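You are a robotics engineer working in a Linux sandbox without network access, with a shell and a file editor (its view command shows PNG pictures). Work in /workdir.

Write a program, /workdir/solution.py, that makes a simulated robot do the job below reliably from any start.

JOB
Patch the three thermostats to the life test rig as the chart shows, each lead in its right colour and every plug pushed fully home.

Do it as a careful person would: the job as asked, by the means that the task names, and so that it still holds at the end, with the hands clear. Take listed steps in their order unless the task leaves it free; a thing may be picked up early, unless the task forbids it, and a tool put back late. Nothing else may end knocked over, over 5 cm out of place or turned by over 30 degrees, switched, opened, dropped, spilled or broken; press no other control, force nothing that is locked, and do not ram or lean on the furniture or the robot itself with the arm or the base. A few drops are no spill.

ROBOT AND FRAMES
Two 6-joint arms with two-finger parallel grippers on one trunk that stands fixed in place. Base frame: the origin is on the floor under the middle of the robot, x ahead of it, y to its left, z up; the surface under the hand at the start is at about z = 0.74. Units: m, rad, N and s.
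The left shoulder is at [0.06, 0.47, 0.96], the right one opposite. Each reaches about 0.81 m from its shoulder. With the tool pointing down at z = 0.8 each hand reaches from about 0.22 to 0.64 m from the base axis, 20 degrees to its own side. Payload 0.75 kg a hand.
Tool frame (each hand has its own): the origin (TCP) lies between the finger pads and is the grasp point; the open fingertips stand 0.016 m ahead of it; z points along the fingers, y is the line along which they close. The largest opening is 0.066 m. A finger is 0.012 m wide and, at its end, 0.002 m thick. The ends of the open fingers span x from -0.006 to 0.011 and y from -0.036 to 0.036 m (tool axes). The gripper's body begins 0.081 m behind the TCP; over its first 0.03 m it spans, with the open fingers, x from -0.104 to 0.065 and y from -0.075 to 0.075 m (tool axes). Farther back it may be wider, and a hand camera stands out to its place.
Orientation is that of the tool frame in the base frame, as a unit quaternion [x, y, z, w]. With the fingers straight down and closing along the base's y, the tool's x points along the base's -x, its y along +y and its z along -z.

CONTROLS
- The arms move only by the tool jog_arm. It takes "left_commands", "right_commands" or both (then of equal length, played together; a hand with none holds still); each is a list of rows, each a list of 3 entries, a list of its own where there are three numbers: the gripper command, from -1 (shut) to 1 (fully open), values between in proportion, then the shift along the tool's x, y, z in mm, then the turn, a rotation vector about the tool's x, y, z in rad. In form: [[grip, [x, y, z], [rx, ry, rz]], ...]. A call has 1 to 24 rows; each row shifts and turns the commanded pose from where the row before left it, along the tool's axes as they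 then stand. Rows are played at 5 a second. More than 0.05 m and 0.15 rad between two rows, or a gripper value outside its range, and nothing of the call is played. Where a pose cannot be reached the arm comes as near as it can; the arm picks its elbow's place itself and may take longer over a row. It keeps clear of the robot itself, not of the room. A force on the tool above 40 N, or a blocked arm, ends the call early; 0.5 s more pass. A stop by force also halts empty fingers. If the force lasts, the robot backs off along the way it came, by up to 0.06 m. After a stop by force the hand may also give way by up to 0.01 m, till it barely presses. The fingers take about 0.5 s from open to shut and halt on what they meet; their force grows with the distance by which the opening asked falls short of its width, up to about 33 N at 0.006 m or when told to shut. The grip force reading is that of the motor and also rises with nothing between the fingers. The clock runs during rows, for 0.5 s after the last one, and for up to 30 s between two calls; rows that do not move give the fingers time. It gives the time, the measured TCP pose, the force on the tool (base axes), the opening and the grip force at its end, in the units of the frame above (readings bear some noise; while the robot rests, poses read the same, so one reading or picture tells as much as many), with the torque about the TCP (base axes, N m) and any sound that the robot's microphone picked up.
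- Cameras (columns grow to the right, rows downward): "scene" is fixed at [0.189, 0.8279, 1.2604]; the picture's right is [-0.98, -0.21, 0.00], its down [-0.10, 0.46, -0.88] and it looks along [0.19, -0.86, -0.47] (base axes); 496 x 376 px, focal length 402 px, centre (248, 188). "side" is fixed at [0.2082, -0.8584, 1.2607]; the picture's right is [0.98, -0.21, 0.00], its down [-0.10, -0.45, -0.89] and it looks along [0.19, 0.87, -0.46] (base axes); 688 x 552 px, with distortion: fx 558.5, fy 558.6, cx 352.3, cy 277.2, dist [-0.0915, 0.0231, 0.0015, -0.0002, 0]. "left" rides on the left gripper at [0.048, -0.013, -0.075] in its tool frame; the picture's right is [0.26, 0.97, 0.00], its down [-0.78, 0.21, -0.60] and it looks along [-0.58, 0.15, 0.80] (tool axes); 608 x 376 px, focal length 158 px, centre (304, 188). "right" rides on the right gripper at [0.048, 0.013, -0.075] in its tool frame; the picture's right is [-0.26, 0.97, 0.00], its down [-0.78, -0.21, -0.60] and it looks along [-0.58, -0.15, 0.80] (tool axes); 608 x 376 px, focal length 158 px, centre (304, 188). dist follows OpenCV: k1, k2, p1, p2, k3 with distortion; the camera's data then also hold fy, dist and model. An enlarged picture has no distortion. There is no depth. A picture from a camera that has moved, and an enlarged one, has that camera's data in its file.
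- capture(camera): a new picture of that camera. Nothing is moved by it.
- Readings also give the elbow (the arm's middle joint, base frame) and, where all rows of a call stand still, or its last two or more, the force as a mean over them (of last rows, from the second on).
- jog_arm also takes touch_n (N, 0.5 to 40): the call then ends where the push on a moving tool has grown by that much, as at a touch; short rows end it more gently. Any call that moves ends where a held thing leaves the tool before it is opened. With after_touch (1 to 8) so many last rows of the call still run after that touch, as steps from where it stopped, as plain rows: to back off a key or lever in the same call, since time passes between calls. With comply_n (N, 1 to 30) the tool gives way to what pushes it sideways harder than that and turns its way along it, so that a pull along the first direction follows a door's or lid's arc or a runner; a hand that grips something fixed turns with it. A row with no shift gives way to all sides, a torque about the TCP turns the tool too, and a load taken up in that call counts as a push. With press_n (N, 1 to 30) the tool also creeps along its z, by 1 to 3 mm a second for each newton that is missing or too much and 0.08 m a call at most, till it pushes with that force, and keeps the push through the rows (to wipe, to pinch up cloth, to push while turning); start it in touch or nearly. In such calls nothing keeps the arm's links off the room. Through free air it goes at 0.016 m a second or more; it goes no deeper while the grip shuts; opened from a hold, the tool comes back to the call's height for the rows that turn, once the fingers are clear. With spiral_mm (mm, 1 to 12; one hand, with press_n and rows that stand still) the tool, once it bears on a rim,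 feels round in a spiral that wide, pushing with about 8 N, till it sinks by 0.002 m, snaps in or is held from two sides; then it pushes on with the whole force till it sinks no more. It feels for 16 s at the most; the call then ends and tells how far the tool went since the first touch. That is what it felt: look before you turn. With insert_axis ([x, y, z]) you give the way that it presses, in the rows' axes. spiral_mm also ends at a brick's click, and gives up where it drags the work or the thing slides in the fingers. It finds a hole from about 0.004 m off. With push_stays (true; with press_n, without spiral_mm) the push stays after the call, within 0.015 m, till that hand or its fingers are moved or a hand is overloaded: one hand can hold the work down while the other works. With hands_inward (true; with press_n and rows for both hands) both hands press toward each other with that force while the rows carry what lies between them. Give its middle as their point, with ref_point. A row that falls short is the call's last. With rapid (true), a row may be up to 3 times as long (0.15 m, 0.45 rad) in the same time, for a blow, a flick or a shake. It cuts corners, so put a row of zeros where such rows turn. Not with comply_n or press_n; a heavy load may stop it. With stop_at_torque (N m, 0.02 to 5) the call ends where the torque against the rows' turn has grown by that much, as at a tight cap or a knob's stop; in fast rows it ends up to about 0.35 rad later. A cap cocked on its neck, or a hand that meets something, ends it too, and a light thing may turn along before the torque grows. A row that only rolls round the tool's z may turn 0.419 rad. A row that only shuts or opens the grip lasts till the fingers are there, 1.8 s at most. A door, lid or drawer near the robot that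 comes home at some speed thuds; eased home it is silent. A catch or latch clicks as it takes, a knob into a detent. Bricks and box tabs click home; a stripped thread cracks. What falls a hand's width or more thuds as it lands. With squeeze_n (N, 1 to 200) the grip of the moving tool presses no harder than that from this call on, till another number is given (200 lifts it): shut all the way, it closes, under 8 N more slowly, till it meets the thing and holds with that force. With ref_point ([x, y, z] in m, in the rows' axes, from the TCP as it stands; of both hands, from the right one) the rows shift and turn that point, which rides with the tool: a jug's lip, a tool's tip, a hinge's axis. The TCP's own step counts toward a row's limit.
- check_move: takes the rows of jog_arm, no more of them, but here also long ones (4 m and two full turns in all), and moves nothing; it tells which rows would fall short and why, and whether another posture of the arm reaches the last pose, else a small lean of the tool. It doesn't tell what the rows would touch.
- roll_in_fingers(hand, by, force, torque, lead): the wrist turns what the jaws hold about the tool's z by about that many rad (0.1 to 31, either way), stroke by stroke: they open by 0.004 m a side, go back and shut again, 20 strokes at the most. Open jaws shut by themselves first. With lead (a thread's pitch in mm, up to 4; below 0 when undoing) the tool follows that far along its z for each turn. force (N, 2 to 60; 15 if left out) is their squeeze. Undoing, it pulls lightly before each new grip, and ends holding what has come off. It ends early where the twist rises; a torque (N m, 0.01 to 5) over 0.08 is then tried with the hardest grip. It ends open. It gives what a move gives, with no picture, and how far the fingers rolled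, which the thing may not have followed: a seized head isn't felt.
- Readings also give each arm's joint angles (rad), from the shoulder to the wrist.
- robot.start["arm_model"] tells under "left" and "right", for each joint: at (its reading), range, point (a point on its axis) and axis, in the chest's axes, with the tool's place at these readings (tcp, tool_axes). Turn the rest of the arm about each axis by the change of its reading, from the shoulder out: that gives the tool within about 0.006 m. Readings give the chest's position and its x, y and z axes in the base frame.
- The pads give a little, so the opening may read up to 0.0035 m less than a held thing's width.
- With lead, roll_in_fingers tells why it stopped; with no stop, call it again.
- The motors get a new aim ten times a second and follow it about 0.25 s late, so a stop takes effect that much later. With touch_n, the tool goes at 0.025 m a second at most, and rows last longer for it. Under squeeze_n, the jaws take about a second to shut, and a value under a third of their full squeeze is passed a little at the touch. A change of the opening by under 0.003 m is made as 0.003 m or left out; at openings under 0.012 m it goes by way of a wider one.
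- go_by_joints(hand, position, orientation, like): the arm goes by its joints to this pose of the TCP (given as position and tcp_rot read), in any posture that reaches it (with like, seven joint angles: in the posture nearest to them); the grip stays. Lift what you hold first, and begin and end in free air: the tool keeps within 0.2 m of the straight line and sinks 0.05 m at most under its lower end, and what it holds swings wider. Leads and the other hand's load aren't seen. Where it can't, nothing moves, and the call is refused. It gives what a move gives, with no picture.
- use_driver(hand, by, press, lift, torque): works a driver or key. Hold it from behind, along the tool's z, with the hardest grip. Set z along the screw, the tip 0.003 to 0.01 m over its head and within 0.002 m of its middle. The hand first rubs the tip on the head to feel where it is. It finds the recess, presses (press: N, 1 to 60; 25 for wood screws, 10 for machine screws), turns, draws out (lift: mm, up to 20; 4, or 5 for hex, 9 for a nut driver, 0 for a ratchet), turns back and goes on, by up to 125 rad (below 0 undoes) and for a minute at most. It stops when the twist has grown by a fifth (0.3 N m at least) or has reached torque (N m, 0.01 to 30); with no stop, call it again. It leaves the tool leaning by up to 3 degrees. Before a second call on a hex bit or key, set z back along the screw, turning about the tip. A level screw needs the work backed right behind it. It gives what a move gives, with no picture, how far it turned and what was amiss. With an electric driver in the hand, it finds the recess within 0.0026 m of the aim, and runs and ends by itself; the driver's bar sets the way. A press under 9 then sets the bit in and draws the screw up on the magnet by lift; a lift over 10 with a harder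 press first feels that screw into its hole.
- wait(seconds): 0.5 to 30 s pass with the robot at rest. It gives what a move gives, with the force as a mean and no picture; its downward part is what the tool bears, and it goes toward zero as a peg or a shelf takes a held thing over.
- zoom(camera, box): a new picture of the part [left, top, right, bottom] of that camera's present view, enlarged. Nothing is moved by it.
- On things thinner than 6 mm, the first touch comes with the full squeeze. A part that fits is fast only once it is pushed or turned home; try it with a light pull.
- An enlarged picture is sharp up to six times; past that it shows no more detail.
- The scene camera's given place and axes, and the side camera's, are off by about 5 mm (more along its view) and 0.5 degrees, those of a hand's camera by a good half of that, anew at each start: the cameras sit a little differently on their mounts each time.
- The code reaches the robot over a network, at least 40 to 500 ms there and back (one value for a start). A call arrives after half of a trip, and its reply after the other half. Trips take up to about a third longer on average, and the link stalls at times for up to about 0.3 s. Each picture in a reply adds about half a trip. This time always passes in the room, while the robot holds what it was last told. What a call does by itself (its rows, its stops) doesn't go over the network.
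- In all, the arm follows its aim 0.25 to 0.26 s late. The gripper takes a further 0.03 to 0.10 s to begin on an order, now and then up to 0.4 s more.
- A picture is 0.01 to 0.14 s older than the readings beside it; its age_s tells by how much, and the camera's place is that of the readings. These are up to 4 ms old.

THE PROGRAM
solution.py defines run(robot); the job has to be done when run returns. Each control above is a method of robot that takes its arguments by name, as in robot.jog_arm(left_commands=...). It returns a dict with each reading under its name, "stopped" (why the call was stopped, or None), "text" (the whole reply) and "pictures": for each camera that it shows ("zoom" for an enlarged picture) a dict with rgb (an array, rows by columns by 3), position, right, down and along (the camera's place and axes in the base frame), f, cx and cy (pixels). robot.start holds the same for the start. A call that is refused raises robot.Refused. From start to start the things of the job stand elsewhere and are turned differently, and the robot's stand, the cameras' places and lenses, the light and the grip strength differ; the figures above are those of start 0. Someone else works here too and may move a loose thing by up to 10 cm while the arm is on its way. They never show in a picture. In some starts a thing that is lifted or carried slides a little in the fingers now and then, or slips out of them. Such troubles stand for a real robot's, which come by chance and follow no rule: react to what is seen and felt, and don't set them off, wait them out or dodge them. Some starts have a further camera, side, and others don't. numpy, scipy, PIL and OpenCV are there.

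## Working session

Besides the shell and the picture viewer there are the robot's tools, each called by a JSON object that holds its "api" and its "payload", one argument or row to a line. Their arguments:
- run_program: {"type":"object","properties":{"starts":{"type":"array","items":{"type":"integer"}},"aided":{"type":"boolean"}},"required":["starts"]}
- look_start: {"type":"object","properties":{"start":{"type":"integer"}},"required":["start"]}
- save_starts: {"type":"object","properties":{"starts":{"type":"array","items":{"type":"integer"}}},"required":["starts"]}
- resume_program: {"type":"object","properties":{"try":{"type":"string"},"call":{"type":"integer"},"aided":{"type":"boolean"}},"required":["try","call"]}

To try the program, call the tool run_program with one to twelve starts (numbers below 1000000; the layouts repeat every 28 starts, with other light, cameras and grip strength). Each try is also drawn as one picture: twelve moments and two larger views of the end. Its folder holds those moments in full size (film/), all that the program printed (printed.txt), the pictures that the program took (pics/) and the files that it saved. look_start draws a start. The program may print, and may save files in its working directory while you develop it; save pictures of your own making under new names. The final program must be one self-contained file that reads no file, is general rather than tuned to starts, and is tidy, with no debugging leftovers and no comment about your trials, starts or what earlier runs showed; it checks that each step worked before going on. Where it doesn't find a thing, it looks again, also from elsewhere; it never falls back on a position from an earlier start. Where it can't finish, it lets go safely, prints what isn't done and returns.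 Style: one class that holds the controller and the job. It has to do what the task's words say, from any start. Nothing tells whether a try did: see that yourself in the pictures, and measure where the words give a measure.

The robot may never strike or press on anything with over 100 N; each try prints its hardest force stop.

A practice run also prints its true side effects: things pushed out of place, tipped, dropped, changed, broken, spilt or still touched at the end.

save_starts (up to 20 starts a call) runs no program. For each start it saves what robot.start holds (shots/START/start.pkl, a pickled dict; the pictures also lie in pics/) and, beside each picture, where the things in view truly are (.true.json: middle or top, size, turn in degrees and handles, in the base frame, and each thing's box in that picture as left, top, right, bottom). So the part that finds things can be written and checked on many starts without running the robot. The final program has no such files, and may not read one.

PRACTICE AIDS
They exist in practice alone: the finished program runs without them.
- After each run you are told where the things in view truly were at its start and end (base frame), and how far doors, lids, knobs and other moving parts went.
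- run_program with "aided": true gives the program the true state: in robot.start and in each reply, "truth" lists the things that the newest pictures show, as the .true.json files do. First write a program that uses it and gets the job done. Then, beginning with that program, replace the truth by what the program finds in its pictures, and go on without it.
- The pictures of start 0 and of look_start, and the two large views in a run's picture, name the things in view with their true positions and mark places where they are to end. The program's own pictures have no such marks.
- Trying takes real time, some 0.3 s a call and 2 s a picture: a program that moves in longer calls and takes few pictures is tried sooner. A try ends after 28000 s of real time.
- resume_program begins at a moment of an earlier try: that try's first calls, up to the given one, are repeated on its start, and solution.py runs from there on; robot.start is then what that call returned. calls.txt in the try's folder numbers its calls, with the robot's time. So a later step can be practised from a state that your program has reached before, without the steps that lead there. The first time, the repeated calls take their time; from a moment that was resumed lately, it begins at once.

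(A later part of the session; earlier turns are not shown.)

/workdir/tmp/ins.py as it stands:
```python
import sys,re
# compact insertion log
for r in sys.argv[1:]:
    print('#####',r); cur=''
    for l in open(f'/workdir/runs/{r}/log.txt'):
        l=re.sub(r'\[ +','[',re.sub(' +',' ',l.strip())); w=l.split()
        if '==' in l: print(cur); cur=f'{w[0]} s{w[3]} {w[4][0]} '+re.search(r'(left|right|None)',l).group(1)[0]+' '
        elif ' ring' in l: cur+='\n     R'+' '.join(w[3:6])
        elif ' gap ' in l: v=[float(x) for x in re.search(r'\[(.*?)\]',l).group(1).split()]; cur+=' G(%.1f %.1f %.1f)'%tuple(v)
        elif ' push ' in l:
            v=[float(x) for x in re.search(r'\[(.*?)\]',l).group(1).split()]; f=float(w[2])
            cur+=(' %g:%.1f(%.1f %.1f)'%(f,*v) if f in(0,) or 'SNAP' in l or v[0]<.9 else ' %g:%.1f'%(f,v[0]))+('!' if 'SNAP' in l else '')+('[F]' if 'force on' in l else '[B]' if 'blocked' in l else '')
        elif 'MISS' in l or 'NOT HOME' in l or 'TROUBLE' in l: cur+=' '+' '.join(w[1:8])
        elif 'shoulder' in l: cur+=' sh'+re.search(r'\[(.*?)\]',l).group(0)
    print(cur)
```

```bash
cd /workdir; for s in 8 13 17 21 26 5; do echo "--- $s"; grep -n "TROUBLE\|NOT HOME\|^.*== socket" runs/013_start$s/log.txt | cut -c1-150 | head -70; done
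```

```text
--- 8
4: 43 == socket 1 blue [463.67 312.19 746.00] 24 left pitch=16 roll=0 back=0.018 0
30: 76 NOT HOME
35: 85 == socket 4 blue [487.20 274.94 746.00] 2 left pitch=10 roll=0 back=0.018 2
48:110 == socket 4 blue [493.11 274.78 746.00] -30 left pitch=10 roll=0 back=0.018 0
80:155 == socket 3 red [461.43 367.06 746.00] 14 left pitch=10 roll=0 back=0.018 0
105:192 == socket 0 red [456.22 412.03 746.00] 60 left pitch=16 roll=0 back=0.018 0
131:229 == socket 2 yellow [431.87 230.10 746.00] -2 left pitch=10 roll=0 back=0.018 0
162:275 == socket 5 yellow [428.58 151.14 746.00] -24 left pitch=10 roll=0 back=0.018 0
192:317 == socket 17 yellow [ 517.97 -253.16  746.00] -14 right pitch=16 roll=0 back=0.018 1
205:341 == socket 17 yellow [ 518.95 -253.33  746.00] -14 right pitch=16 roll=0 back=0.018 0
242:393 == socket 14 yellow [ 530.19 -211.63  746.00] 16 right pitch=16 roll=0 back=0.018 0
271:433 == socket 16 blue [ 514.84 -144.12  746.00] 10 right pitch=16 roll=0 back=0.018 0
309:484 == socket 12 blue [ 506.84 -103.73  746.00] 44 right pitch=16 roll=0 back=0.018 0
336:522 TROUBLE no lead of the right colour is to be seen
339:528 == socket 13 red [ 488.37 -332.72  746.00] 18 right pitch=10 roll=0 back=0.018 0
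364:565 == socket 15 red [ 459.24 -314.92  746.00] -74 right pitch=16 roll=0 back=0.018 0
393:607 == socket 8 blue [472.85 -14.22 746.00] 0 left pitch=28 roll=0 back=0.018 0
450:682 == socket 10 blue [477.61 -58.86 746.00] -44 left pitch=28 roll=0 back=0.018 0
500:749 TROUBLE the pin does not find the socket
506:761 == socket 10 blue [478.21 -59.68 746.00] -50 left pitch=28 roll=0 back=0.018 0
534:801 == socket 6 red [466.77  68.41 746.00] 16 left pitch=16 roll=0 back=0.018 0
541:814 TROUBLE another cable lies on the plug
544:823 == socket 11 yellow [492.90 135.44 746.00] -130 left pitch=22 roll=0 back=0.018 0
553:840 TROUBLE the lead has caught on something
559:853 == socket 6 red [468.02  62.40 746.00] 12 left pitch=16 roll=0 back=0.018 0
563:863 TROUBLE a finger stands on something beside the plug
566:869 == socket 6 red [469.52  61.40 746.00] 12 left pitch=16 roll=0 back=0.018 0
600:918 == socket 9 red [493.31   4.98 746.00] -36 left pitch=22 roll=0 back=0.018 0
626:957 TROUBLE no lead of the right colour is to be seen
629:963 TROUBLE no lead of the right colour is to be seen
632:969 TROUBLE no lead of the right colour is to be seen
635:975 == socket 11 yellow [489.66 138.59 746.00] -126 left pitch=22 roll=0 back=0.018 0
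644:990 TROUBLE the lead has caught on something
650:1003 TROUBLE no lead of the right colour is to be seen
653:1009 TROUBLE no lead of the right colour is to be seen
--- 13
4: 43 == socket 3 red [375.55 255.84 746.00] -24 left pitch=10 roll=0 back=0.018 1
17: 67 == socket 3 red [376.29 256.25 746.00] -20 left pitch=10 roll=0 back=0.018 0
43:105 == socket 0 red [404.74 307.37 746.00] 56 left pitch=16 roll=0 back=0.018 0
69:143 == socket 1 blue [469.54 234.13 746.00] 2 left pitch=16 roll=0 back=0.018 0
98:184 == socket 4 blue [450.55 155.55 746.00] -34 left pitch=16 roll=0 back=0.018 0
136:233 NOT HOME
141:242 == socket 2 yellow [452.48 137.55 746.00] -2 left pitch=16 roll=0 back=0.018 0
168:276 NOT HOME
173:285 == socket 5 yellow [456.45  95.41 746.00] -36 left pitch=16 roll=0 back=0.018 0
201:325 == socket 16 blue [ 444.89 -227.11  746.00] 16 right pitch=10 roll=0 back=0.018 0
225:360 == socket 12 blue [ 427.02 -190.69  746.00] 54 right pitch=10 roll=0 back=0.018 0
250:396 == socket 17 yellow [ 461.85 -336.56  746.00] 0 right pitch=10 roll=0 back=0.018 0
256:411 TROUBLE the plug does not sit well in the fingers
259:420 == socket 14 yellow [ 491.80 -320.36  746.00] 28 right pitch=10 roll=0 back=0.018 0
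290:466 == socket 17 yellow [ 496.39 -359.78  746.00] -24 right pitch=10 roll=0 back=0.018 0
293:472 TROUBLE the plug is not where it was
296:478 == socket 17 yellow [ 488.95 -356.67  746.00] -16 right pitch=10 roll=0 back=0.018 1
301:488 TROUBLE a finger stands on something beside the plug
304:494 == socket 17 yellow [ 478.29 -366.61  746.00] -32 right pitch=10 roll=0 back=0.018 0
306:496 TROUBLE the plug is not where it was
309:502 == socket 17 yellow [ 498.23 -360.34  746.00] -24 right pitch=10 roll=0 back=0.018 0
312:510 TROUBLE stopped in row 3 (right hand): the force on the tool passed its limit at 40 N (the readings are from after the stop); the commanded po
315:516 == socket 17 yellow [ 489.89 -357.01  746.00] -16 right pitch=10 roll=0 back=0.018 1
320:526 TROUBLE a finger stands on something beside the plug
323:532 == socket 17 yellow [ 476.06 -365.92  746.00] -32 right pitch=10 roll=0 back=0.018 0
325:534 TROUBLE the plug is not where it was
327:537 TROUBLE the left arm cannot reach [ 0.35 -0.04  0.97]
330:543 == socket 8 blue [ 442.33 -106.92  746.00] -24 right pitch=16 roll=0 back=0.018 1
341:564 TROUBLE the left arm cannot reach [ 0.35 -0.04  0.97]
344:570 == socket 6 red [391.77 -22.63 746.00] -6 left pitch=16 roll=0 back=0.018 1
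355:590 TROUBLE the left arm cannot reach [ 0.35 -0.04  0.97]
358:596 == socket 6 red [391.77 -24.13 746.00] -6 left pitch=16 roll=0 back=0.018 0
430:688 TROUBLE the left arm cannot reach [ 0.35 -0.04  0.97]
433:694 == socket 9 red [396.47 -68.50 746.00] -26 right pitch=16 roll=0 back=0.018 0
460:734 == socket 8 blue [ 447.48 -115.82  746.00] -46 right pitch=16 roll=0 back=0.018 0
510:803 == socket 10 blue [ 426.48 -147.32  746.00] -46 right pitch=16 roll=0 back=0.018 0
536:842 == socket 11 yellow [427.83 -34.44 746.00] -28 right pitch=16 roll=0 back=0.018 0
561:880 == socket 7 yellow [447.27  12.23 746.00] 46 right pitch=16 roll=0 back=0.018 0
--- 17
4: 43 == socket 4 blue [379.59 235.58 746.00] 6 left pitch=10 roll=0 back=0.018 0
34: 86 == socket 1 blue [382.93 295.14 746.00] 64 left pitch=16 roll=0 back=0.018 0
59:123 == socket 3 red [444.47 350.52 746.00] -30 left pitch=10 roll=0 back=0.018 0
90:167 == socket 0 red [467.81 388.38 746.00] 40 left pitch=16 roll=0 back=0.018 0
116:204 == socket 2 yellow [398.45 185.65 746.00] 20 left pitch=16 roll=0 back=0.018 0
141:241 == socket 5 yellow [415.37 138.45 746.00] -56 left pitch=10 roll=0 back=0.018 0
172:285 == socket 17 yellow [ 499.45 -187.35  746.00] 14 right pitch=16 roll=0 back=0.018 0
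239:369 TROUBLE the pin does not find the socket
245:381 == socket 17 yellow [ 498.98 -184.90  746.00] 32 right pitch=16 roll=0 back=0.018 0
249:391 TROUBLE a finger stands on something beside the plug
252:397 == socket 17 yellow [ 505.26 -184.77  746.00] 36 right pitch=16 roll=0 back=0.018 0
284:440 NOT HOME
289:449 == socket 14 yellow [ 483.82 -148.94  746.00] 34 right pitch=16 roll=0 back=0.018 0
325:497 NOT HOME
330:506 == socket 16 blue [ 451.69 -218.94  746.00] 34 right pitch=10 roll=0 back=0.018 0
359:548 == socket 12 blue [ 399.85 -141.70  746.00] 60 right pitch=10 roll=0 back=0.018 0
386:586 == socket 13 red [ 418.11 -342.46  746.00] -30 right pitch=16 roll=0 back=0.018 0
410:617 NOT HOME
415:626 == socket 15 red [ 398.95 -378.74  746.00] -70 right pitch=16 roll=0 back=0.018 0
445:668 == socket 11 yellow [456.98  54.79 746.00] -10 left pitch=22 roll=0 back=0.018 0
474:708 == socket 7 yellow [464.63  95.05 746.00] 46 left pitch=16 roll=0 back=0.018 0
506:753 == socket 6 red [427.31  14.08 746.00] 4 left pitch=16 roll=0 back=0.018 0
538:799 == socket 9 red [448.31 -43.33 746.00] -40 left pitch=22 roll=0 back=0.018 0
565:838 == socket 8 blue [402.01 -61.68 746.00] 20 right pitch=16 roll=0 back=0.018 0
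629:920 TROUBLE the pin does not find the socket
--- 21
4: 43 == socket 3 red [502.67 217.66 746.00] -10 left pitch=16 roll=0 back=0.018 0
29: 79 == socket 0 red [511.82 259.14 746.00] 34 left pitch=16 roll=0 back=0.018 0
55:116 == socket 4 blue [488.35 144.75 746.00] 0 left pitch=16 roll=0 back=0.018 0
79:154 == socket 1 blue [508.67 199.66 746.00] 24 left pitch=16 roll=0 back=0.018 0
106:192 == socket 2 yellow [422.01  82.79 746.00] 2 left pitch=16 roll=0 back=0.018 0
144:246 == socket 5 yellow [430.73  31.45 746.00] -66 left pitch=16 roll=0 back=0.018 1
157:271 == socket 5 yellow [426.29  29.35 746.00] -76 left pitch=22 roll=0 back=0.018 0
187:313 == socket 13 red [ 528.93 -420.03  746.00] -14 right pitch=10 roll=0 back=0.018 0
220:361 == socket 15 red [ 517.31 -456.61  746.00] -40 right pitch=16 roll=0 back=0.018 0
248:401 == socket 17 yellow [ 425.14 -351.68  746.00] -10 right pitch=10 roll=0 back=0.018 0
255:414 TROUBLE another cable lies on the plug
258:423 == socket 17 yellow [ 428.61 -357.55  746.00] -14 right pitch=10 roll=0 back=0.018 0
265:435 TROUBLE another cable lies on the plug
268:444 == socket 17 yellow [ 430.77 -352.32  746.00] -6 right pitch=10 roll=0 back=0.018 0
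275:457 TROUBLE another cable lies on the plug
278:466 == socket 17 yellow [ 431.14 -356.18  746.00] -10 right pitch=10 roll=0 back=0.018 0
305:502 TROUBLE stopped in row 5 (right hand): the force on the tool passed its limit at 40 N (the readings are from after the stop); the commanded po
306:503 TROUBLE stopped in row 3 (right hand): the force on the tool passed its limit at 40 N (the readings are from after the stop); the commanded po
309:509 == socket 14 yellow [ 442.05 -300.83  746.00] 66 right pitch=10 roll=0 back=0.018 0
335:546 == socket 16 blue [ 488.47 -271.33  746.00] -26 right pitch=16 roll=0 back=0.018 0
360:583 == socket 12 blue [ 506.84 -231.26  746.00] 46 right pitch=16 roll=0 back=0.018 0
--- 26
4: 43 == socket 3 red [455.36 246.69 746.00] 2 left pitch=16 roll=0 back=0.018 1
17: 68 == socket 3 red [456.86 245.19 746.00] 2 left pitch=16 roll=0 back=0.018 0
42:106 == socket 0 red [470.52 305.71 746.00] 54 left pitch=16 roll=0 back=0.018 0
73:151 == socket 2 yellow [465.22 137.46 746.00] -20 left pitch=16 roll=0 back=0.018 0
103:195 == socket 5 yellow [454.37  95.56 746.00] -44 left pitch=16 roll=0 back=0.018 0
128:233 TROUBLE no lead of the right colour is to be seen
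131:239 TROUBLE no lead of the right colour is to be seen
134:245 TROUBLE no lead of the right colour is to be seen
137:251 TROUBLE no lead of the right colour is to be seen
140:257 TROUBLE no lead of the right colour is to be seen
143:263 TROUBLE no lead of the right colour is to be seen
147:270 == socket 17 yellow [ 505.19 -326.53  746.00] -34 right pitch=16 roll=0 back=0.018 1
160:295 == socket 17 yellow [ 505.19 -326.53  746.00] -34 right pitch=16 roll=0 back=0.018 0
186:332 == socket 14 yellow [ 531.73 -286.07  746.00] 24 right pitch=16 roll=0 back=0.018 0
212:369 == socket 13 red [ 505.81 -350.10  746.00] 6 right pitch=10 roll=0 back=0.018 0
237:406 == socket 15 red [ 520.31 -422.50  746.00] -40 right pitch=16 roll=0 back=0.018 0
265:440 NOT HOME
270:449 == socket 16 blue [ 489.57 -232.70  746.00] 20 right pitch=10 roll=0 back=0.018 0
295:485 == socket 12 blue [ 475.21 -194.19  746.00] 50 right pitch=16 roll=0 back=0.018 0
320:520 TROUBLE the left arm cannot reach [ 0.36 -0.04  0.97]
323:526 == socket 8 blue [ 504.98 -118.91  746.00] 10 right pitch=22 roll=0 back=0.018 0
351:567 == socket 10 blue [ 515.69 -160.54  746.00] -34 right pitch=16 roll=0 back=0.018 0
377:606 == socket 6 red [486.20 -44.24 746.00] -8 right pitch=22 roll=0 back=0.018 0
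384:619 TROUBLE another cable lies on the plug
387:628 == socket 6 red [488.02 -48.77 746.00] -12 right pitch=22 roll=0 back=0.018 0
451:710 TROUBLE the pin does not find the socket
457:723 == socket 11 yellow [457.70   5.93 746.00] 8 right pitch=16 roll=0 back=0.018 0
491:770 == socket 7 yellow [458.74  48.18 746.00] 54 right pitch=22 roll=0 back=0.018 0
520:811 == socket 6 red [513.31 -65.61 746.00] 6 right pitch=22 roll=0 back=0.018 0
549:852 == socket 9 red [509.07 -71.10 746.00] -20 right pitch=22 roll=0 back=0.018 0
613:933 TROUBLE the pin does not find the socket
616:942 == socket 9 red [515.18 -68.56 746.00] -10 right pitch=22 roll=0 back=0.018 0
--- 5
4: 43 == socket 1 blue [501.98 204.32 746.00] -10 left pitch=16 roll=0 back=0.018 0
40: 87 NOT HOME
45: 96 == socket 4 blue [498.05 160.31 746.00] -34 left pitch=16 roll=0 back=0.018 0
70:132 == socket 2 yellow [493.34 120.86 746.00] 6 left pitch=16 roll=0 back=0.018 0
107:182 == socket 5 yellow [499.25  77.69 746.00] -44 left pitch=16 roll=0 back=0.018 0
135:221 == socket 3 red [428.09 269.59 746.00] -14 left pitch=10 roll=0 back=0.018 0
160:258 == socket 0 red [448.48 318.32 746.00] 60 left pitch=16 roll=0 back=0.018 0
187:292 NOT HOME
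193:302 == socket 17 yellow [ 528.31 -346.88  746.00] 6 right pitch=10 roll=0 back=0.018 1
206:328 == socket 17 yellow [ 528.31 -346.88  746.00] 6 right pitch=10 roll=0 back=0.018 0
233:366 == socket 14 yellow [ 524.07 -305.98  746.00] 20 right pitch=10 roll=0 back=0.018 0
259:404 == socket 16 blue [ 515.87 -248.75  746.00] 2 right pitch=16 roll=0 back=0.018 0
289:445 == socket 12 blue [ 512.81 -207.57  746.00] 40 right pitch=16 roll=0 back=0.018 0
320:488 == socket 13 red [ 480.23 -383.15  746.00] 24 right pitch=10 roll=0 back=0.018 0
327:502 TROUBLE another cable lies on the plug
330:511 == socket 13 red [ 479.42 -375.18  746.00] 34 right pitch=10 roll=0 back=0.018 0
338:526 TROUBLE stopped in row 9 (right hand): the arm was blocked; the commanded pose is now the measured one
344:538 == socket 13 red [ 480.97 -379.30  746.00] 30 right pitch=10 roll=0 back=0.018 0
368:575 == socket 15 red [ 514.34 -443.42  746.00] -46 right pitch=16 roll=0 back=0.018 0
397:613 TROUBLE the left arm cannot reach [ 0.36 -0.04  0.97]
400:619 == socket 8 blue [ 450.55 -118.83  746.00] 24 right pitch=16 roll=0 back=0.018 1
409:635 TROUBLE the lead has caught on something
```

```bash
cd /workdir; python3 tmp/ins.py 013_start13 013_start17 | cut -c1-260 | grep -v "^$" | head -90; sed -n 12,32p runs/013_start8/log.txt | cut -c1-200
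```

```text
##### 013_start13
43 s3 r l 
67 s3 r l 
     R-0.38 0.57] 0.67 G(-2.8 0.9 -0.3) 0:1.5(0.4 -0.1) 3:3.4 3:4.8 7:8.1 7:10.2 7:10.6 11:11.4 15:15.8(-0.1 -0.5)! 15:16.2 sh[-0.20 0.07 0.87]
105 s0 r l 
     R-0.57 0.05] 0.83 G(-1.3 -0.9 -0.9) 0:2.1(-0.8 -1.5) 3:5.8 3:7.1 7:11.1 7:12.6 11:13.5 15:15.2 15:17.7(0.4 -1.2)! 15:17.8 sh[1.29 0.68 -0.08]
143 s1 b l 
     R-0.49 0.22] 0.64 G(-3.6 -0.5 -0.6) 0:2.6(0.4 -0.8) 3:6.7 3:10.8 3:12.3 3:12.3 7:12.8 11:12.9 15:13.1 19:13.3 23:13.6[F] 27:18.6(0.2 -0.6)! 27:18.4[F] sh[0.73 0.47 -0.06]
184 s4 b l 
     R-0.37 0.14] 0.67 G(-2.9 0.8 -0.0) 0:0.7(-1.5 -0.7) 3:0.8(-2.0 -1.3) MISS
     R0.12 -0.01] 0.61 G(-2.5 -0.1 -0.1) 0:0.7(-2.0 -0.3) 3:0.8(-2.5 -0.5) MISS
     R-0.05 -0.08] 0.62 G(-3.8 0.1 0.8) 0:0.7(0.1 1.1) 3:1.3 6:4.4 6:6.1 6:8.6 6:10.2 6:10.9 10:11.4 14:11.2 18:11.3 22:11.4[F] 26:12.3[F] 30:13.8[F] NOT HOME sh[-4.28 -0.20 1.05]
242 s2 y l 
     R0.00 0.06] 0.69 G(-2.9 -1.9 -1.4) 0:1.1(-1.2 -0.3) 3:4.7 3:6.5 3:6.6 7:9.3 7:11.2 7:11.6 11:11.7 15:11.8 19:12.0 23:12.2[F] 27:12.4[F] 31:25.4[F] 31:25.8 NOT HOME sh[-1.72 -0.39 0.70]
285 s5 y l 
     R-0.51 0.32] 0.53 G(-3.2 0.5 0.3) 0:0.9(0.4 -0.2) 3:4.5 3:5.6 7:9.7 7:11.4 7:12.0 11:13.1 15:13.5 19:16.9(-0.2 -1.2)! 19:17.0 sh[-0.22 -0.45 3.91]
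325 s16 b r 
     R0.48 0.16] 0.86 G(-1.6 0.6 -0.3) 0:1.3(0.5 -0.5) 3:1.5 6:1.6 9:1.7 12:10.8 12:16.4(0.3 1.9)! 12:16.6 sh[-0.50 0.51 5.02]
360 s12 b r 
     R0.23 0.21] 0.76 G(-3.0 -0.5 -0.2) 0:1.9(0.7 -0.1) 3:5.7 3:9.3 3:10.9 3:11.3 7:12.8 11:15.6(0.9 0.4)! 11:16.3 sh[-0.90 0.40 1.20]
396 s17 y r  TROUBLE the plug does not sit well
420 s14 y r 
     R0.38 0.11] 0.76 G(-1.7 -0.7 -0.6) 0:-0.1(0.1 -1.1) 3:0.1(0.2 -1.1) MISS
     R-0.09 0.15] 0.71 G(-2.4 0.4 0.4) 0:1.1(0.2 -0.5) 3:1.4 6:6.9 6:10.7 6:12.3 6:13.7 10:16.2(0.7 0.8)! 10:16.2 sh[-0.18 0.25 0.75]
466 s17 y r  TROUBLE the plug is not where it
478 s17 y r  TROUBLE a finger stands on something beside
494 s17 y r  TROUBLE the plug is not where it
502 s17 y r  TROUBLE stopped in row 3 (right hand):
516 s17 y r  TROUBLE a finger stands on something beside
532 s17 y r  TROUBLE the plug is not where it TROUBLE the left arm cannot reach [0.35
543 s8 b r  TROUBLE the left arm cannot reach [0.35
570 s6 r l  TROUBLE the left arm cannot reach [0.35
596 s6 r l 
     R-0.33 0.28] 0.71 G(-3.8 -1.9 0.6) 0:0.4(-2.0 0.4) 3:1.2 6:1.2 9:1.4 12:1.4 MISS
     R0.13 0.16] 0.56 G(-1.9 -0.1 2.7) 0:1.0(-2.4 1.4) 3:1.1 6:1.2 9:1.3 12:1.4 MISS
     R-0.06 0.09] 0.54 G(-1.4 1.2 1.1) 0:1.1(-0.9 1.5) 3:1.2 6:0.9 9:1.0 12:1.4 MISS
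     R0.08 0.04] 0.57 G(-3.0 -0.7 1.7) 0:0.9(-0.6 1.8) 3:1.0 6:1.1 9:1.2 12:1.3 MISS
     R-0.05 -0.40] 0.58 G(-3.0 0.2 2.3) 0:1.0(-1.5 1.3) 3:1.1 6:1.2 9:1.5 12:1.5 MISS
     R0.03 0.37] 0.60 G(-1.4 0.8 2.3) 0:1.5(-0.4 1.6) 3:4.7 3:5.6 7:8.2 7:10.5 7:10.8 11:10.8 15:10.6[F] 19:13.2 19:13.0[F] 23:17.0(0.1 -0.2)![F] 23:17.0[F] sh[0.02 0.28 -0.12] TROUBLE the left arm cannot reach [0.35
694 s9 r r 
     R0.40 0.64] 0.81 G(-2.8 1.2 0.2) 0:-0.2(1.1 -0.5) 3:5.1 3:8.9 3:10.9 3:11.5 7:12.5 11:12.8 15:12.9 19:17.1(0.5 -0.5)! 19:17.1 sh[-0.58 0.46 4.38]
734 s8 b r 
     R0.34 0.42] 0.85 G(-1.9 1.5 0.5) 0:0.7(2.9 0.5) 3:0.5(3.7 0.4) MISS
     R0.16 0.10] 0.72 G(-3.3 1.0 1.9) 0:0.3(2.6 1.0) 3:0.5(2.9 1.0) MISS
     R-0.07 -0.05] 0.72 G(-3.5 0.7 1.5) 0:0.6(1.4 1.8) 3:0.7(2.1 1.5) MISS
     R-0.02 -0.04] 0.69 G(-2.5 1.4 1.9) 0:0.5(1.7 1.4) 3:0.6(3.0 1.1) MISS
     R-0.16 0.21] 0.67 G(-2.8 1.2 1.5) 0:1.4(1.2 0.7) 3:5.0 3:8.4 3:10.0 3:10.6 7:12.3 7:14.2 7:16.4(0.9 0.3)! 7:16.4 sh[-0.03 0.27 0.21]
803 s10 b r 
     R0.38 0.34] 0.74 G(-3.0 0.2 -0.4) 0:1.1(0.7 -0.4) 3:1.3 6:1.3 9:8.9 9:12.0 9:12.5 13:12.7 17:16.8(0.3 0.6)! 17:16.7 sh[-0.66 0.44 4.79]
842 s11 y r 
     R0.20 0.48] 0.74 G(-2.7 1.1 1.8) 0:1.8(0.3 0.3) 3:5.9 3:9.5 3:11.2 3:11.8 7:13.5 7:15.5(0.0 -0.1)! 7:16.8 sh[-0.60 0.13 4.06]
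880 s7 y r 
     R0.60 0.27] 0.69 G(-2.1 -0.1 -0.1) 0:0.9(2.0 -1.0) 3:0.9 6:0.9 9:0.9(3.2 -1.0) MISS
     R0.05 0.16] 0.65 G(-1.8 -0.6 3.0) 0:1.8(0.1 1.3) 3:5.3 3:8.5 3:10.5 3:11.4 7:12.0 11:12.6 15:17.1(0.1 -0.0)! 15:17.1 sh[-0.60 -0.07 0.75]
##### 013_start17
43 s4 b l 
     R0.41 -0.48] 0.75 G(-3.6 -0.3 -0.4) 0:-0.2(-0.7 -1.2) 3:-0.2(-0.6 -1.2) MISS
     R-0.01 -0.09] 0.69 G(-1.5 0.5 0.2) 0:0.6(0.1 0.2) 3:1.3 6:7.2 6:10.7 6:13.6 6:15.5(0.8 0.5)! 6:15.5 sh[-0.99 -0.27 5.24]
86 s1 b l 
     R0.29 -0.51] 0.68 G(0.6 0.9 0.9) 0:1.6(0.7 0.1) 3:4.2 3:5.4 7:9.9 7:10.9 11:11.9 15:15.1(1.2 0.2)! 15:16.1 sh[-0.52 0.04 0.42]
123 s3 r l 
     R0.35 -0.68] 0.71 G(-0.9 1.1 -0.1) 0:0.6(1.0 -0.2) 3:0.8(1.1 -0.2) MISS
     R-0.10 0.26] 0.69 G(-3.1 1.0 -0.0) 0:1.3(0.8 0.6) 3:4.8 3:6.8 3:9.0 3:9.7 7:10.8 11:15.3(0.8 0.3)! 11:15.4 sh[-1.11 0.47 1.42]
167 s0 r l 
     R0.39 -0.63] 0.71 G(-4.4 0.6 -0.8) 0:0.9(0.5 0.0) 3:1.0 6:5.2 6:9.1 6:10.5 10:11.6 14:14.3 14:16.0(1.0 0.6)! 14:16.0 sh[-0.71 0.63 0.40]
204 s2 y l 
     R0.41 -0.70] 0.69 G(-3.9 -0.5 -0.1) 0:0.2(-0.3 -0.0) 3:1.0 6:5.1 6:9.4 6:10.7 10:11.6 14:15.2(1.1 0.6)! 14:16.2 sh[-0.96 0.64 0.97]
241 s5 y l 
     R0.47 -0.35] 0.79 G(-3.0 -0.3 0.3) 0:-0.1(-0.6 -0.3) 3:-0.1(-0.5 -0.3) MISS
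     R-0.04 -0.28] 0.71 G(-2.7 1.1 0.6) 0:0.8(0.4 -0.1) 3:1.1 6:6.9 6:10.2 6:11.1 10:15.2(1.0 0.4)! 10:15.8 sh[-0.84 -0.24 5.19]
285 s17 y r 
     R0.01 -0.31] 0.64 G(-2.8 0.2 1.1) 0:1.0(-0.1 0.5) 3:1.4 6:1.5 9:1.6 12:1.5 MISS
     R-0.04 0.36] 0.50 G(-2.8 0.4 0.3) 0:1.3(0.6 -0.5) 3:1.3 6:1.4 9:1.5 12:1.6 MISS
     R-0.06 0.04] 0.53 G(-3.9 0.6 0.9) 0:1.1(0.2 0.1) 3:1.1 6:1.2 9:1.2 12:1.3 MISS
     R0.06 0.05] 0.50 G(-2.6 0.1 0.7) 0:1.3(-0.6 -0.2) 3:3.2 3:3.2 6:3.2 9:3.4 12:3.4 MISS
     R-0.03 -0.10] 0.47 G(-5.2 -0.4 0.3) 0:1.2(0.1 -0.1) 3:3.0 3:3.1 6:3.1 9:3.1 12:3.2 MISS
     R0.14 0.01] 0.57 G(-3.3 0.5 0.2) 0:1.2(0.5 0.4) 3:2.7 3:2.8 6:2.8 9:2.8 12:2.8 MISS TROUBLE the pin does not find the
381 s17 y r  TROUBLE a finger stands on something beside
397 s17 y r 
     R0.14 0.23] 0.61 G(-3.5 -0.6 -0.6) 0:0.6(0.2 -1.6) 3:0.8(0.3 -2.0) MISS
     R-0.14 -0.21] 0.62 G(-3.2 -0.5 -0.7) 0:1.1(-0.1 -0.4) 3:4.1 3:6.2 3:9.4 3:10.3 7:12.0 7:12.3 11:12.3 15:12.4 19:12.7 23:12.3[F] 27:13.8[F] 31:14.7[F] NOT HOME sh[-2.38 -1.88 0.08]
449 s14 y r 
     R-0.06 0.13] 0.65 G(-1.6 0.3 1.4) 0:0.8(0.9 -0.4) 3:0.7(1.2 -1.0) MISS
     R0.09 0.11] 0.61 G(-1.0 -0.0 1.3) 0:0.6(0.7 0.0) 3:0.6(1.1 -0.3) MISS
     R0.21 -0.18] 0.61 G(-3.4 -1.4 0.8) 0:0.8(0.4 0.1) 3:4.6 3:6.0 7:10.5 7:10.8 11:10.9 15:11.1 19:11.3 23:11.4[F] 27:11.8[F] 31:12.2[F] NOT HOME sh[-3.53 -1.61 -0.09]
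506 s16 b r 
     R0.14 -0.14] 0.75 G(-3.4 0.5 0.2) 0:0.9(0.3 -0.0) 3:5.0 3:8.4 3:10.4 3:11.2 7:11.7 11:11.8 15:11.9 19:12.1[F] 23:14.1[F] 23:16.6(-0.3 -0.3)![F] 23:16.6[F] sh[-0.77 -1.98 -5.09]
548 s12 b r 
     R0.16 0.08] 0.57 G(-4.1 -0.5 -0.4) 0:1.3(0.8 0.2) 3:3.9 3:5.6 3:9.1 3:10.5 7:12.1 7:12.9 11:13.0 15:16.6(0.0 -0.6)! 15:16.8 sh[0.59 -1.14 -0.16]
586 s13 r r 
 58 carry miss 2.1 [-8.7, 1.2, 2.0]
 59 carry miss 1.2 [1.5, -0.8, 2.8]
 61 held [-17.13  -0.39  16.84] [ 0.90 -0.88  0.57] 0.79
 61 ring [-0.00  0.12  0.47] 0.86 white
 62   gap [-3.81 -1.09 -0.40]
 63   push 0 [-0.19 -1.37 -0.44] [-8.60  2.50  2.30] [-0.05, -0.12, -0.02] [ 0.02  0.33 -0.41]  
 64   push 3.0 [1.66 0.07 0.20] [-11.30   1.90   1.80] [0.01, 0.06, 0.05] [-0.03  0.10 -0.07]  
 65   push 3.0 [ 4.00  0.02 -0.22] [-11.60   2.20   0.20] [0.03, -0.07, -0.02] [-0.17 -0.01  0.03]  
 66   push 3.0 [ 5.32  0.18 -0.26] [-14.90   3.30   3.10] [-0.05, -0.15, 0.04] [-0.07  0.21  0.02]  
 67   push 7.0 [ 7.86  0.38 -0.08] [-16.70   2.60   0.10] [-0.03, 0.08, 0.07] [-0.22  0.10  0.23]  
 68   push 7.0 [10.22  0.22 -0.34] [-19.60   3.30   1.20] [-0.01, -0.11, 0.07] [-0.24  0.22  0.21]  
 69   push 7.0 [10.26  0.16 -0.47] [-20.90   2.70   0.70] [0.01, -0.07, 0.02] [-0.24  0.44  0.20]  
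 70   push 11.0 [10.64  0.39 -0.08] [-21.50   2.50   0.10] [0.21, 0.44, 0.05] [-0.13  0.45  0.22]  
 71   push 15.0 [11.39  0.17 -0.10] [-30.60   4.50  -2.00] [0.11, 0.19, 0.0] [-0.25  0.33  0.20]  
 72   push 19.0 [12.49  0.66 -0.06] [-34.80   3.50  -0.20] [0.02, 0.43, -0.09] [-0.03  0.22  0.35]  
 73   push 23.0 [12.27  0.31 -0.01] [-1.30  0.10  0.50] [0.02, -0.21, 0.05] [-0.14  0.33  0.21]  stopped in row 2 (left hand): the force on the tool passed its limit at 40 N (the readings
 74   push 27.0 [12.47  0.25 -0.25] [-1.00 -0.50  2.20] [0.05, -0.16, 0.06] [-0.39  0.44  0.29]  stopped in row 3 (left hand): the force on the tool passed its limit at 40 N (the readings
 75   push 31.0 [12.63  0.31 -0.22] [-1.00  0.40  1.80] [0.03, -0.1, 0.07] [-0.39  0.57  0.29]  stopped in row 3 (left hand): the force on the tool passed its limit at 40 N (the readings
 76 NOT HOME
 77 held [-16.46  -0.34  16.35] [1.68 0.05 0.80] 0.64
 77   shoulder [-3.79  0.27  0.14] [-0.3, 0.6, 0.1]
```

```bash
cd /workdir; cat src/x5.py; sed -n 1,75p src/x4.py | grep -n "press_n\|spiral\|insert_axis" ; grep -n "press_n\|spiral" src/x*.py; cat runs/013_start8/calls.txt | sed -n 60,80p | cut -c1-160
```

```text
def run(robot):
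    P=Patcher(robot); arm=P.arms['left']; out=[]
    def rd(r,tag,cmd):
        q=P.joints_at(arm,np.array(r['left_position']),Rotation.from_quat(r['left_tcp_rot']).as_matrix(),np.array(r['left_joint angles'])[JOINTS]); arm.q=q
        qc=P.solve(arm,*cmd,q,true=False); out.append((tag,r['t'],q,qc,np.array(r['left_position']),cmd[0].copy(),np.array(r.get('left_mean force',r['left_ft_force'])),np.array(r['left_moment']),np.array(r['left_joint angles'])[JOINTS]))
    for y,roll in ((.28,0),(.05,-22)):
        P.move(arm,(np.array([.47,y,.86]),tool_axes(0,20,roll)))
        r=robot.jog_arm(left_commands=[[1,[0,0,0],[0,0,0]]]*4)
        at,tu=np.array(r['left_position']),Rotation.from_quat(r['left_tcp_rot']).as_matrix()
        def step(d,tag,still=0):
            nonlocal at
            at=at+np.array(d)/1000
            rd(robot.jog_arm(left_commands=[[1,(np.array(d)@tu).tolist(),[0,0,0]]]+[[1,[0,0,0],[0,0,0]]]*still),tag,(at,tu))
        def wait(): rd(robot.wait(seconds=.5),'w',(at,tu))
        step([-20,0,0],'x',3); step([25,0,0],'x'); wait(); wait(); step([0,0,0],'0'); wait(); step([0,0,0],'0')
        for k in range(6): step([1,0,0],'x'); wait()
        for k in range(5): step([2,0,0],'x',2)
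        for k in range(12): step([-2,0,0],'x',2)
        for k in range(8): step([0,1.5,0],'y',2)
        for k in range(10): step([0,-1.5,0],'y',2)
        for k in range(8): step([0,0,1.5],'z',2)
        for k in range(10): step([0,0,-1.5],'z',2)
    pickle.dump((out,arm),open('log.pkl','wb'))
54:    r=P.jog(arm,[[-1,[0,0,0],[0,0,0]]]*2,press_n=25,spiral_mm=4,insert_axis=A[:,0].tolist())
55:    print('  spiral',tip(),F(P,arm),'%.1f s'%(r['t']-t0),r['stopped'],[l for l in r['text'].split('\n') if not l.startswith(('left','right','chest','t:','stops'))])
src/x4.py:54:    r=P.jog(arm,[[-1,[0,0,0],[0,0,0]]]*2,press_n=25,spiral_mm=4,insert_axis=A[:,0].tolist())
src/x4.py:55:    print('  spiral',tip(),F(P,arm),'%.1f s'%(r['t']-t0),r['stopped'],[l for l in r['text'].split('\n') if not l.startswith(('left','right','chest','t:','stops'))])
60 75.0 s jog_arm
61 75.2 s zoom
62 76.8 s jog_arm
63 78.1 s jog_arm
64 79.2 s jog_arm
65 80.3 s jog_arm
66 81.3 s jog_arm
67 82.4 s jog_arm
68 83.5 s jog_arm
69 84.6 s jog_arm
70 85.7 s jog_arm
71 86.8 s jog_arm
72 87.9 s jog_arm
73 89.0 s jog_arm
74 90.5 s jog_arm
75 91.8 s jog_arm
76 92.6 s jog_arm
77 92.8 s zoom
78 94.0 s jog_arm
79 95.5 s jog_arm
80 97.8 s jog_arm
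```

```bash
cd /workdir; grep -l "spiral" runs/*/printed.txt; for f in $(grep -l "spiral" runs/*/printed.txt); do echo $f; grep -B3 -A3 spiral $f | cut -c1-420 | head -40; done; sed -n 35,74p src/x4.py
```

```text
runs/010_start0/printed.txt
runs/010_start13/printed.txt
runs/010_start8/printed.txt
runs/010_start0/printed.txt
  ring [-0.00  0.08  0.17] 0.69 0.38
  tip [-9.35  2.27  0.67]
  tip [-2.91 -1.71 -0.16]
  spiral [ 2.61 -0.87 -5.05] [-18.60   1.70  -6.10] 17.6 s None ['the left tool went since the first touch: [0.0033, 0.0011, 0.0033]']
  p in hand [-16.21   1.85  16.41] [ 0.68 -5.59  0.58] 0.47 0.36 shoulder [-15.55  -1.42  -0.78] [ 0.52  1.73 -0.37]
  released [26.22  1.41 20.32] [ 0.10 -0.60 -4.40]
  after [-0.59 -3.37  0.42] [3.52 0.17 0.78] 0.09
--
  ring [-0.01  1.69 -3.10] 0.10 0.69
  tip [-12.55  -0.62  -0.93]
  tip [-11.33   0.18  -7.61]
  spiral [  1.97  -6.42 -12.42] [0.60 0.00 0.80] 12.9 s stopped in row 2 (left hand): the force on the tool passed its limit at 40 N (the readings are from after the stop); the commanded pose is now the measured one ['the left tool went since the first touch: [0.0141, -0.0071, -0.0031]', 'stopped in row 2 (left hand): the force on the tool passed its limit at 40 N (the readings are from after the stop); the commanded
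  p in hand [-15.14   0.88  16.89] [ 2.53 -6.49 -0.38] 0.25 0.00 shoulder [-15.66  -7.04 -10.72] [2.08 0.94 0.72]
  released [  1.36  -5.44 -10.41] [ 2.70 -0.50  0.50]
  after [ 0.05 -0.91  0.05] [-0.71 -0.67  3.17] 0.03
--
  ring [ 0.00 -0.09  0.49] 0.68 0.38
  tip [-9.09  0.34  0.59]
  tip [-2.75 -1.21 -0.14]
  spiral [ 2.80 -3.71 -3.18] [-25.70   6.20   9.90] 17.7 s None ['the left tool went since the first touch: [0.0028, -0.0011, 0.0038]']
  p in hand [-15.73   2.08  18.36] [ 1.45 -1.53  1.09] 0.68 0.36 shoulder [-15.27  -4.33  -1.32] [1.49 4.72 1.05]
  released [25.76 -3.21 10.90] [-4.20  3.00 -0.30]
near [-0.02  0.75  1.30] [492.15 264.54 747.04] [  1.32   1.40 -34.05] 0.88 0.60
--
  ring [ 0.00 -0.03  0.17] 0.75 0.30
  tip [-9.23 -1.08  1.22]
  tip [-2.87  0.39  0.13]
  spiral [18.05  0.57 -3.52] [ 3.20 -2.60  3.40] 4.5 s stopped in row 2 (left hand): the force on the tool passed its limit at 40 N (the readings are from after the stop); the commanded pose is now the measured one ['the left tool went since the first touch: [0.0157, -0.0002, -0.0014]', 'heard: snap', 'stopped in row 2 (left hand): the force on the tool passed its limit at 40 N (the readings are from after the stop);
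  p in hand [-14.23   2.16  16.40] [ 1.37 -3.14  1.74] 0.55 0.00 shoulder [-0.10  0.33  0.28] [ 1.32 -0.09  0.85]
  released [16.81  0.64  1.04] [ 0.30 -0.30  1.10]
  after [-0.42 -0.01  0.42] [1.82 0.08 0.62] 0.82
--
  ring [-0.00  0.20  0.14] 0.69 0.38
  tip [-9.91 -1.25  0.77]
  tip [-2.73 -0.23  0.88]
  spiral [16.10 -0.38 -3.47] [1.00 0.60 1.10] 15.0 s stopped in row 2 (left hand): it sank and bears again, or is held from two sides; the commanded pose is now the measured one ['the left tool went since the first touch: [0.0156, 0.0036, 0.0026]', 'stopped in row 2 (left hand): it sank and bears again, or is held from two sides; the commanded pose is now the measured one']
  p in hand [-14.89   1.98  16.66] [ 2.45 -4.74  1.40] 0.50 0.04 shoulder [-3.64  0.10  0.43] [-1.37  2.63 -1.02]
  released [12.42  0.24 -0.22] [-0.40  1.70  0.50]
  after [-3.48 -0.06  0.24] [-3.66 -0.21 -0.54] 0.77
--
runs/010_start13/printed.txt
  ring [-0.00 -0.27 -0.01] 0.85 0.17
  tip [-9.27  0.87 -0.24]
  tip [-2.90 -0.71  0.08]
  spiral [11.56  0.28 -3.84] [ 3.40 -0.80  1.60] 17.9 s stopped in row 2 (left hand): it sank and bears again, or is held from two sides; the commanded pose is now the measured one ['the left tool went since the first touch: [0.0107, 0.0034, 0.0033]', 'stopped in row 2 (left hand): it sank and bears again, or is held from two sides; the commanded pose is now the measured one']
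  p in hand [-13.59   0.64  17.61] [ 3.43 -3.91  1.12] 0.61 0.17 shoulder [-8.52  1.69  0.65] [ 1.39  3.45 -2.05]
  released [ 7.98  0.47 -0.66] [ 2.30 -0.20  0.00]
  after [-7.79  0.91  0.43] [ 1.66 -0.65 -2.55] 0.36
--
  ring [-0.00 -0.38  0.08] 0.61 0.48
  tip [-8.13 -0.67  0.66]
  tip [-6.91 -2.51 -1.28]
  spiral [27.13 22.02 -2.08] [ 4.50 -1.70  4.40] 16.0 s stopped in row 2 (left hand): the force on the tool passed its limit at 40 N (the readings are from after the stop); the commanded pose is now the measured one ['the left tool went since the first touch: [0.0354, 0.0249, 0.0027]', 'stopped in row 2 (left hand): the force on the tool passed its limit at 40 N (the readings are from after the stop); the commanded p
  p in hand [-16.81   0.97  18.86] [  3.19 -11.28   1.16] 0.39 0.00 shoulder [11.26 22.35  1.16] [1.55 6.00 0.56]
  released [26.84 15.56 -0.13] [ 5.40 -4.30  2.60]
near [-1.10 -0.57  1.08] [469.17 233.63 747.01] [ 0.04 -0.69  5.67] 0.94 0.64
--
  ring [-0.00 -0.46 -0.17] 0.68 0.39
  tip [-9.19 -0.42 -0.41]
  tip [-3.09 -0.41 -0.10]
  spiral [18.50 -0.54 -5.61] [ 1.90 -0.40  1.70] 5.3 s stopped in row 2 (left hand): it sank and bears again, or is held from two sides; the commanded pose is now the measured one ['the left tool went since the first touch: [0.0069, -0.0001, -0.0021]', 'heard: snap', 'stopped in row 2 (left hand): it sank and bears again, or is held from two sides; the commanded pose is now the measured one']
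  p in hand [-16.41   0.79  16.18] [ 4.49 -6.43  2.28] 0.66 0.03 shoulder [ 0.13  0.80 -0.09] [ 2.79 -0.25  0.57]
  released [16.90  1.01  0.07] [ 0.90 -1.20  1.50]
  after [0.05 0.19 0.14] [-1.80 -0.56 -0.21] 0.93
--
  ring [-0.00 -0.22  0.09] 0.67 0.41
  tip [-9.65 -0.53 -0.51]
  tip [-1.28 -1.20  0.61]
  spiral [14.03 -1.74 -7.50] [ 2.40 -0.70  2.30] 5.3 s stopped in row 2 (left hand): it sank and bears again, or is held from two sides; the commanded pose is now the measured one ['the left tool went since the first touch: [0.0116, -0.0005, -0.004]', 'stopped in row 2 (left hand): it sank and bears again, or is held from two sides; the commanded pose is now the measured one']
  p in hand [-13.08   0.12  16.47] [ 0.65 -9.58  1.07] 0.64 0.06 shoulder [-4.37 -0.06 -0.47] [-10.16  -2.73   0.03]
  released [11.49 -0.50  0.03] [-3.40  2.20  0.60]
  after [-4.93  0.09 -0.02] [-10.19  -1.82   0.08] 0.88
--
  ring [ 0.00  0.01 -0.11] 0.68 0.35
  tip [-9.38 -1.26 -0.33]
  tip [-2.94 -0.23  0.26]
  spiral [13.36 -2.61 -6.62] [2.30 0.20 3.50] 5.4 s stopped in row 2 (left hand): it sank and bears again, or is held from two sides; the commanded pose is now the measured one ['the left tool went since the first touch: [0.0079, -0.0012, -0.003]', 'stopped in row 2 (left hand): it sank and bears again, or is held from two sides; the commanded pose is now the measured one']
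  p in hand [-14.99   0.47  17.45] [ 3.26 -8.86  1.73] 0.52 0.12 shoulder [-4.62 -0.19 -0.30] [-14.93  -3.10   0.85]
  released [13.52 -0.25  0.98] [ 4.20 -2.30  0.10]
  after [-4.73  0.08  1.31] [-14.38   1.84   0.22] 0.62
runs/010_start8/printed.txt
  ring [-0.00 -0.06  0.16] 0.93 0.07
  tip [-8.96 -0.00  0.93]
  tip [-2.70  0.83 -0.73]
  spiral [16.76  0.11 -3.81] [ 2.10 -2.00  4.10] 4.4 s stopped in row 2 (left hand): the force on the tool passed its limit at 40 N (the readings are from after the stop); the commanded pose is now the measured one ['the left tool went since the first touch: [0.0162, -0.0007, -0.0008]', 'heard: snap', 'stopped in row 2 (left hand): the force on the tool passed its limit at 40 N (the readings are from after the stop);
  p in hand [-15.42  -0.56  15.75] [ 2.48 -5.37  1.21] 0.72 0.00 shoulder [-0.11  0.24  0.51] [ 2.39 -0.25  0.50]
  released [16.64 -0.26  1.18] [ 2.20 -0.60  0.60]
  after [-0.37 -0.23  0.55] [-0.26 -0.14  0.06] 0.89
--
  ring [-0.00 -0.04  0.03] 0.79 0.24
  tip [-9.43  1.08  0.54]
  tip [-2.58 -0.44  0.48]
  spiral [16.89 -0.09 -3.99] [ 3.50 -0.30  3.90] 5.8 s stopped in row 2 (left hand): the force on the tool passed its limit at 40 N (the readings are from after the stop); the commanded pose is now the measured one ['the left tool went since the first touch: [0.0161, -0.0001, -0.0013]', 'heard: snap', 'stopped in row 2 (left hand): the force on the tool passed its limit at 40 N (the readings are from after the stop);
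  p in hand [-15.18  -0.49  15.20] [ 1.86 -6.38  1.31] 0.65 0.03 shoulder [0.08 0.47 0.50] [ 1.83 -0.29  0.65]
  released [16.30  0.12  1.05] [ 4.60 -1.40 -0.30]
  after [-0.78 -0.29  0.93] [-0.22  0.37  0.09] 0.92
--
  ring [0.00 0.25 0.25] 0.93 0.07
  tip [-9.57 -0.99  0.33]
  tip [-2.35 -0.65  0.06]
  spiral [13.52 -0.42 -5.52] [ 1.00 -1.00  3.10] 4.3 s stopped in row 2 (left hand): it sank and bears again, or is held from two sides; the commanded pose is now the measured one ['the left tool went since the first touch: [0.012, -0.0004, -0.0025]', 'stopped in row 2 (left hand): it sank and bears again, or is held from two sides; the commanded pose is now the measured one']
  p in hand [-17.42  -0.47  13.89] [ 2.29 -7.38  1.54] 0.69 0.13 shoulder [-4.29 -0.40 -0.04] [ 1.75 -1.22  1.08]
  released [12.48  0.10  1.01] [ 5.10 -1.40  0.00]
  after [-3.98 -0.47  0.35] [-1.13 -1.88  0.35] 0.91
--
  ring [-0.00 -0.02  0.29] 0.78 0.21
  tip [-10.40  -1.30  -0.23]
  tip [-3.16 -1.82  0.63]
  spiral [ 1.76 -3.39 -2.80] [ 2.60 -1.30 -0.20] 17.3 s stopped in row 2 (left hand): the force on the tool passed its limit at 40 N (the readings are from after the stop); the commanded pose is now the measured one ['the left tool went since the first touch: [0.003, -0.0005, 0.0034]', 'stopped in row 2 (left hand): the force on the tool passed its limit at 40 N (the readings are from after the stop); the commanded p
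  p in hand [-15.77  -0.75  15.60] [ 1.52 -4.27  0.48] 0.69 0.52 shoulder [-15.67  -3.20   0.81] [ 1.69  2.90 -0.73]
  released [-0.44 -3.31  0.05] [-1.80  0.50  0.20]
near [-1.00  1.42  2.49] [430.71 231.57 748.47] [ 0.09 -0.81 -3.11] 0.89 1.00
--
  ring [ 0.00  0.12 -0.00] 0.89 0.12
  tip [-9.66 -2.07 -0.29]
  tip [-2.75 -0.37  1.34]
  spiral [16.17 -0.58 -2.90] [ 3.00 -1.90  3.90] 5.0 s stopped in row 2 (left hand): the force on the tool passed its limit at 40 N (the readings are from after the stop); the commanded pose is now the measured one ['the left tool went since the first touch: [0.0153, -0.0002, -0.0011]', 'heard: snap', 'stopped in row 2 (left hand): the force on the tool passed its limit at 40 N (the readings are from after the stop);
  p in hand [-14.94  -0.58  15.96] [ 2.69 -4.37  1.19] 0.58 0.00 shoulder [-0.03 -0.15  0.51] [ 1.24 -0.09  1.12]
  released [15.60 -0.97  0.63] [ 0.00 -0.20  0.40]
  after [-0.39 -0.21  0.73] [-0.23 -0.11  0.44] 0.74
--
    def in_hand(o,A,extra=(),name='h',spread=(.003,.003,.003,.1,.1,.1),reaches=(16,10,6,4,3,3)):
        tcp,tool=P.pose(arm); v=P.look(arm,np.vstack([plug_pts(tcp+tool@o,tool@A),*extra])); tcp,tool=P.pose(arm)
        fit=fit_plug(v,tcp+tool@o,tool@A,plug.colour,spread,reaches); o=(fit.origin-tcp)@tool; A=tool.T@fit.axes
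        print(' ',name,'in hand',o*1e3,np.degrees(rotvec(tool_axes(0,20)@A)),'%.2f %.2f'%(fit.body_share,fit.pin_share),'shoulder',(fit.origin-S)*1e3,np.degrees(rotvec(fit.axes))); LOG.append((n+name,slim(v),tcp,tool,o,A,S,plug.colour))
        return v,fit,o,A
    S=P.sockets()[index]; RA=P.rig_axes(); ringpts=[S+[0,dy,dz] for dy in (-.012,.012) for dz in (-.012,.012)]
    v,fit,o,A=in_hand(o,A); draw(v,[fit],name=n+'hand.png')
    roll=rot(-np.radians(np.interp(S[1],[0,.22],[27,0]))*EX)
    def target(S,gap):
        tool=RA@roll@A.T; return S-RA[:,0]*(gap+PIN_LENGTH)-tool@o,tool
    t,R=target(S,.035); P.move(arm,(t+.02*EZ,R),target(S,.032),target(S,.018))
    v,fit,o,A=in_hand(o,A,ringpts,'s',(.001,.001,.001,.03,.03,.03),(6,4,3))
    ring=fit_ring(v,S,RA,.05); draw(v,[fit],[ring],n+'s.png',RA)
    if ring: print('  ring',(ring.centre-S)*1e3,'%.2f %.2f'%(ring.share,ring.lopsided)); S=ring.centre
    def tip():
        tcp,tool=P.pose(arm); return (tcp+tool@(o+A[:,0]*PIN_LENGTH)-S)*1e3
    for gap in (.009,.002):
        P.move(arm,target(S,gap),step=.005); print('  tip',tip())
    t0=P.reading['t']
    r=P.jog(arm,[[-1,[0,0,0],[0,0,0]]]*2,press_n=25,spiral_mm=4,insert_axis=A[:,0].tolist())
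    print('  spiral',tip(),F(P,arm),'%.1f s'%(r['t']-t0),r['stopped'],[l for l in r['text'].split('\n') if not l.startswith(('left','right','chest','t:','stops'))])
    v,fit,o,A=in_hand(o,A,ringpts,'p',(.002,.001,.002,.03,.06,.03),(12,8,6,4,3)); draw(v,[fit],[fit_ring(v,S,RA,.05)],n+'p.png',RA)
    arm.lead[:]=0
    P.set_opening(arm,.028,rows=1); print('  released',tip(),F(P,arm)); tcp,tool=P.pose(arm)
    P.move(arm,(tcp-.025*tool[:,2],tool)); P.set_opening(arm,.04,rows=1); v=P.look(arm,plug_pts(S,RA,.01)); LOG.append((n+'after',slim(v),tcp,tool,o,A,S,plug.colour))
    fit=fit_plug(v,S,RA@roll,plug.colour,(.005,.002,.002,.1,.05,.05),(16,10,6,4,3)); draw(v,[fit],name=n+'after.png')
    if fit: print('  after',(fit.origin-S)*1e3,np.degrees(rotvec(fit.axes)),'%.2f'%fit.body_share)
    P.move(arm,(tcp-.07*tool[:,2],tool))
def run(robot):
    robot=Spy(robot); P=Dev(robot); t0=time.time()
    print('miss',P.survey_rig()*1e3,len(P.ring_sightings),P.rig*1e3,time.time()-t0)
    arm=P.arms['left']
    for index in range(7):
        views,top=overview(P,arm,.25)
        plugs=[p for c in COLOURS for p in find_plugs(top,c) if p.origin[0]<P.rig[0]-.025 and p.pin_share>.4]
        plug=max(plugs,key=lambda p:p.origin[1])
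        try: one(P,arm,plug,index)
        except Exception as e: print('failed',repr(e)); P.set_opening(arm,.03); P.park(arm)
        pickle.dump((JL,LOG,P.arms),open('log.pkl','wb'))
    P.park(arm)
```

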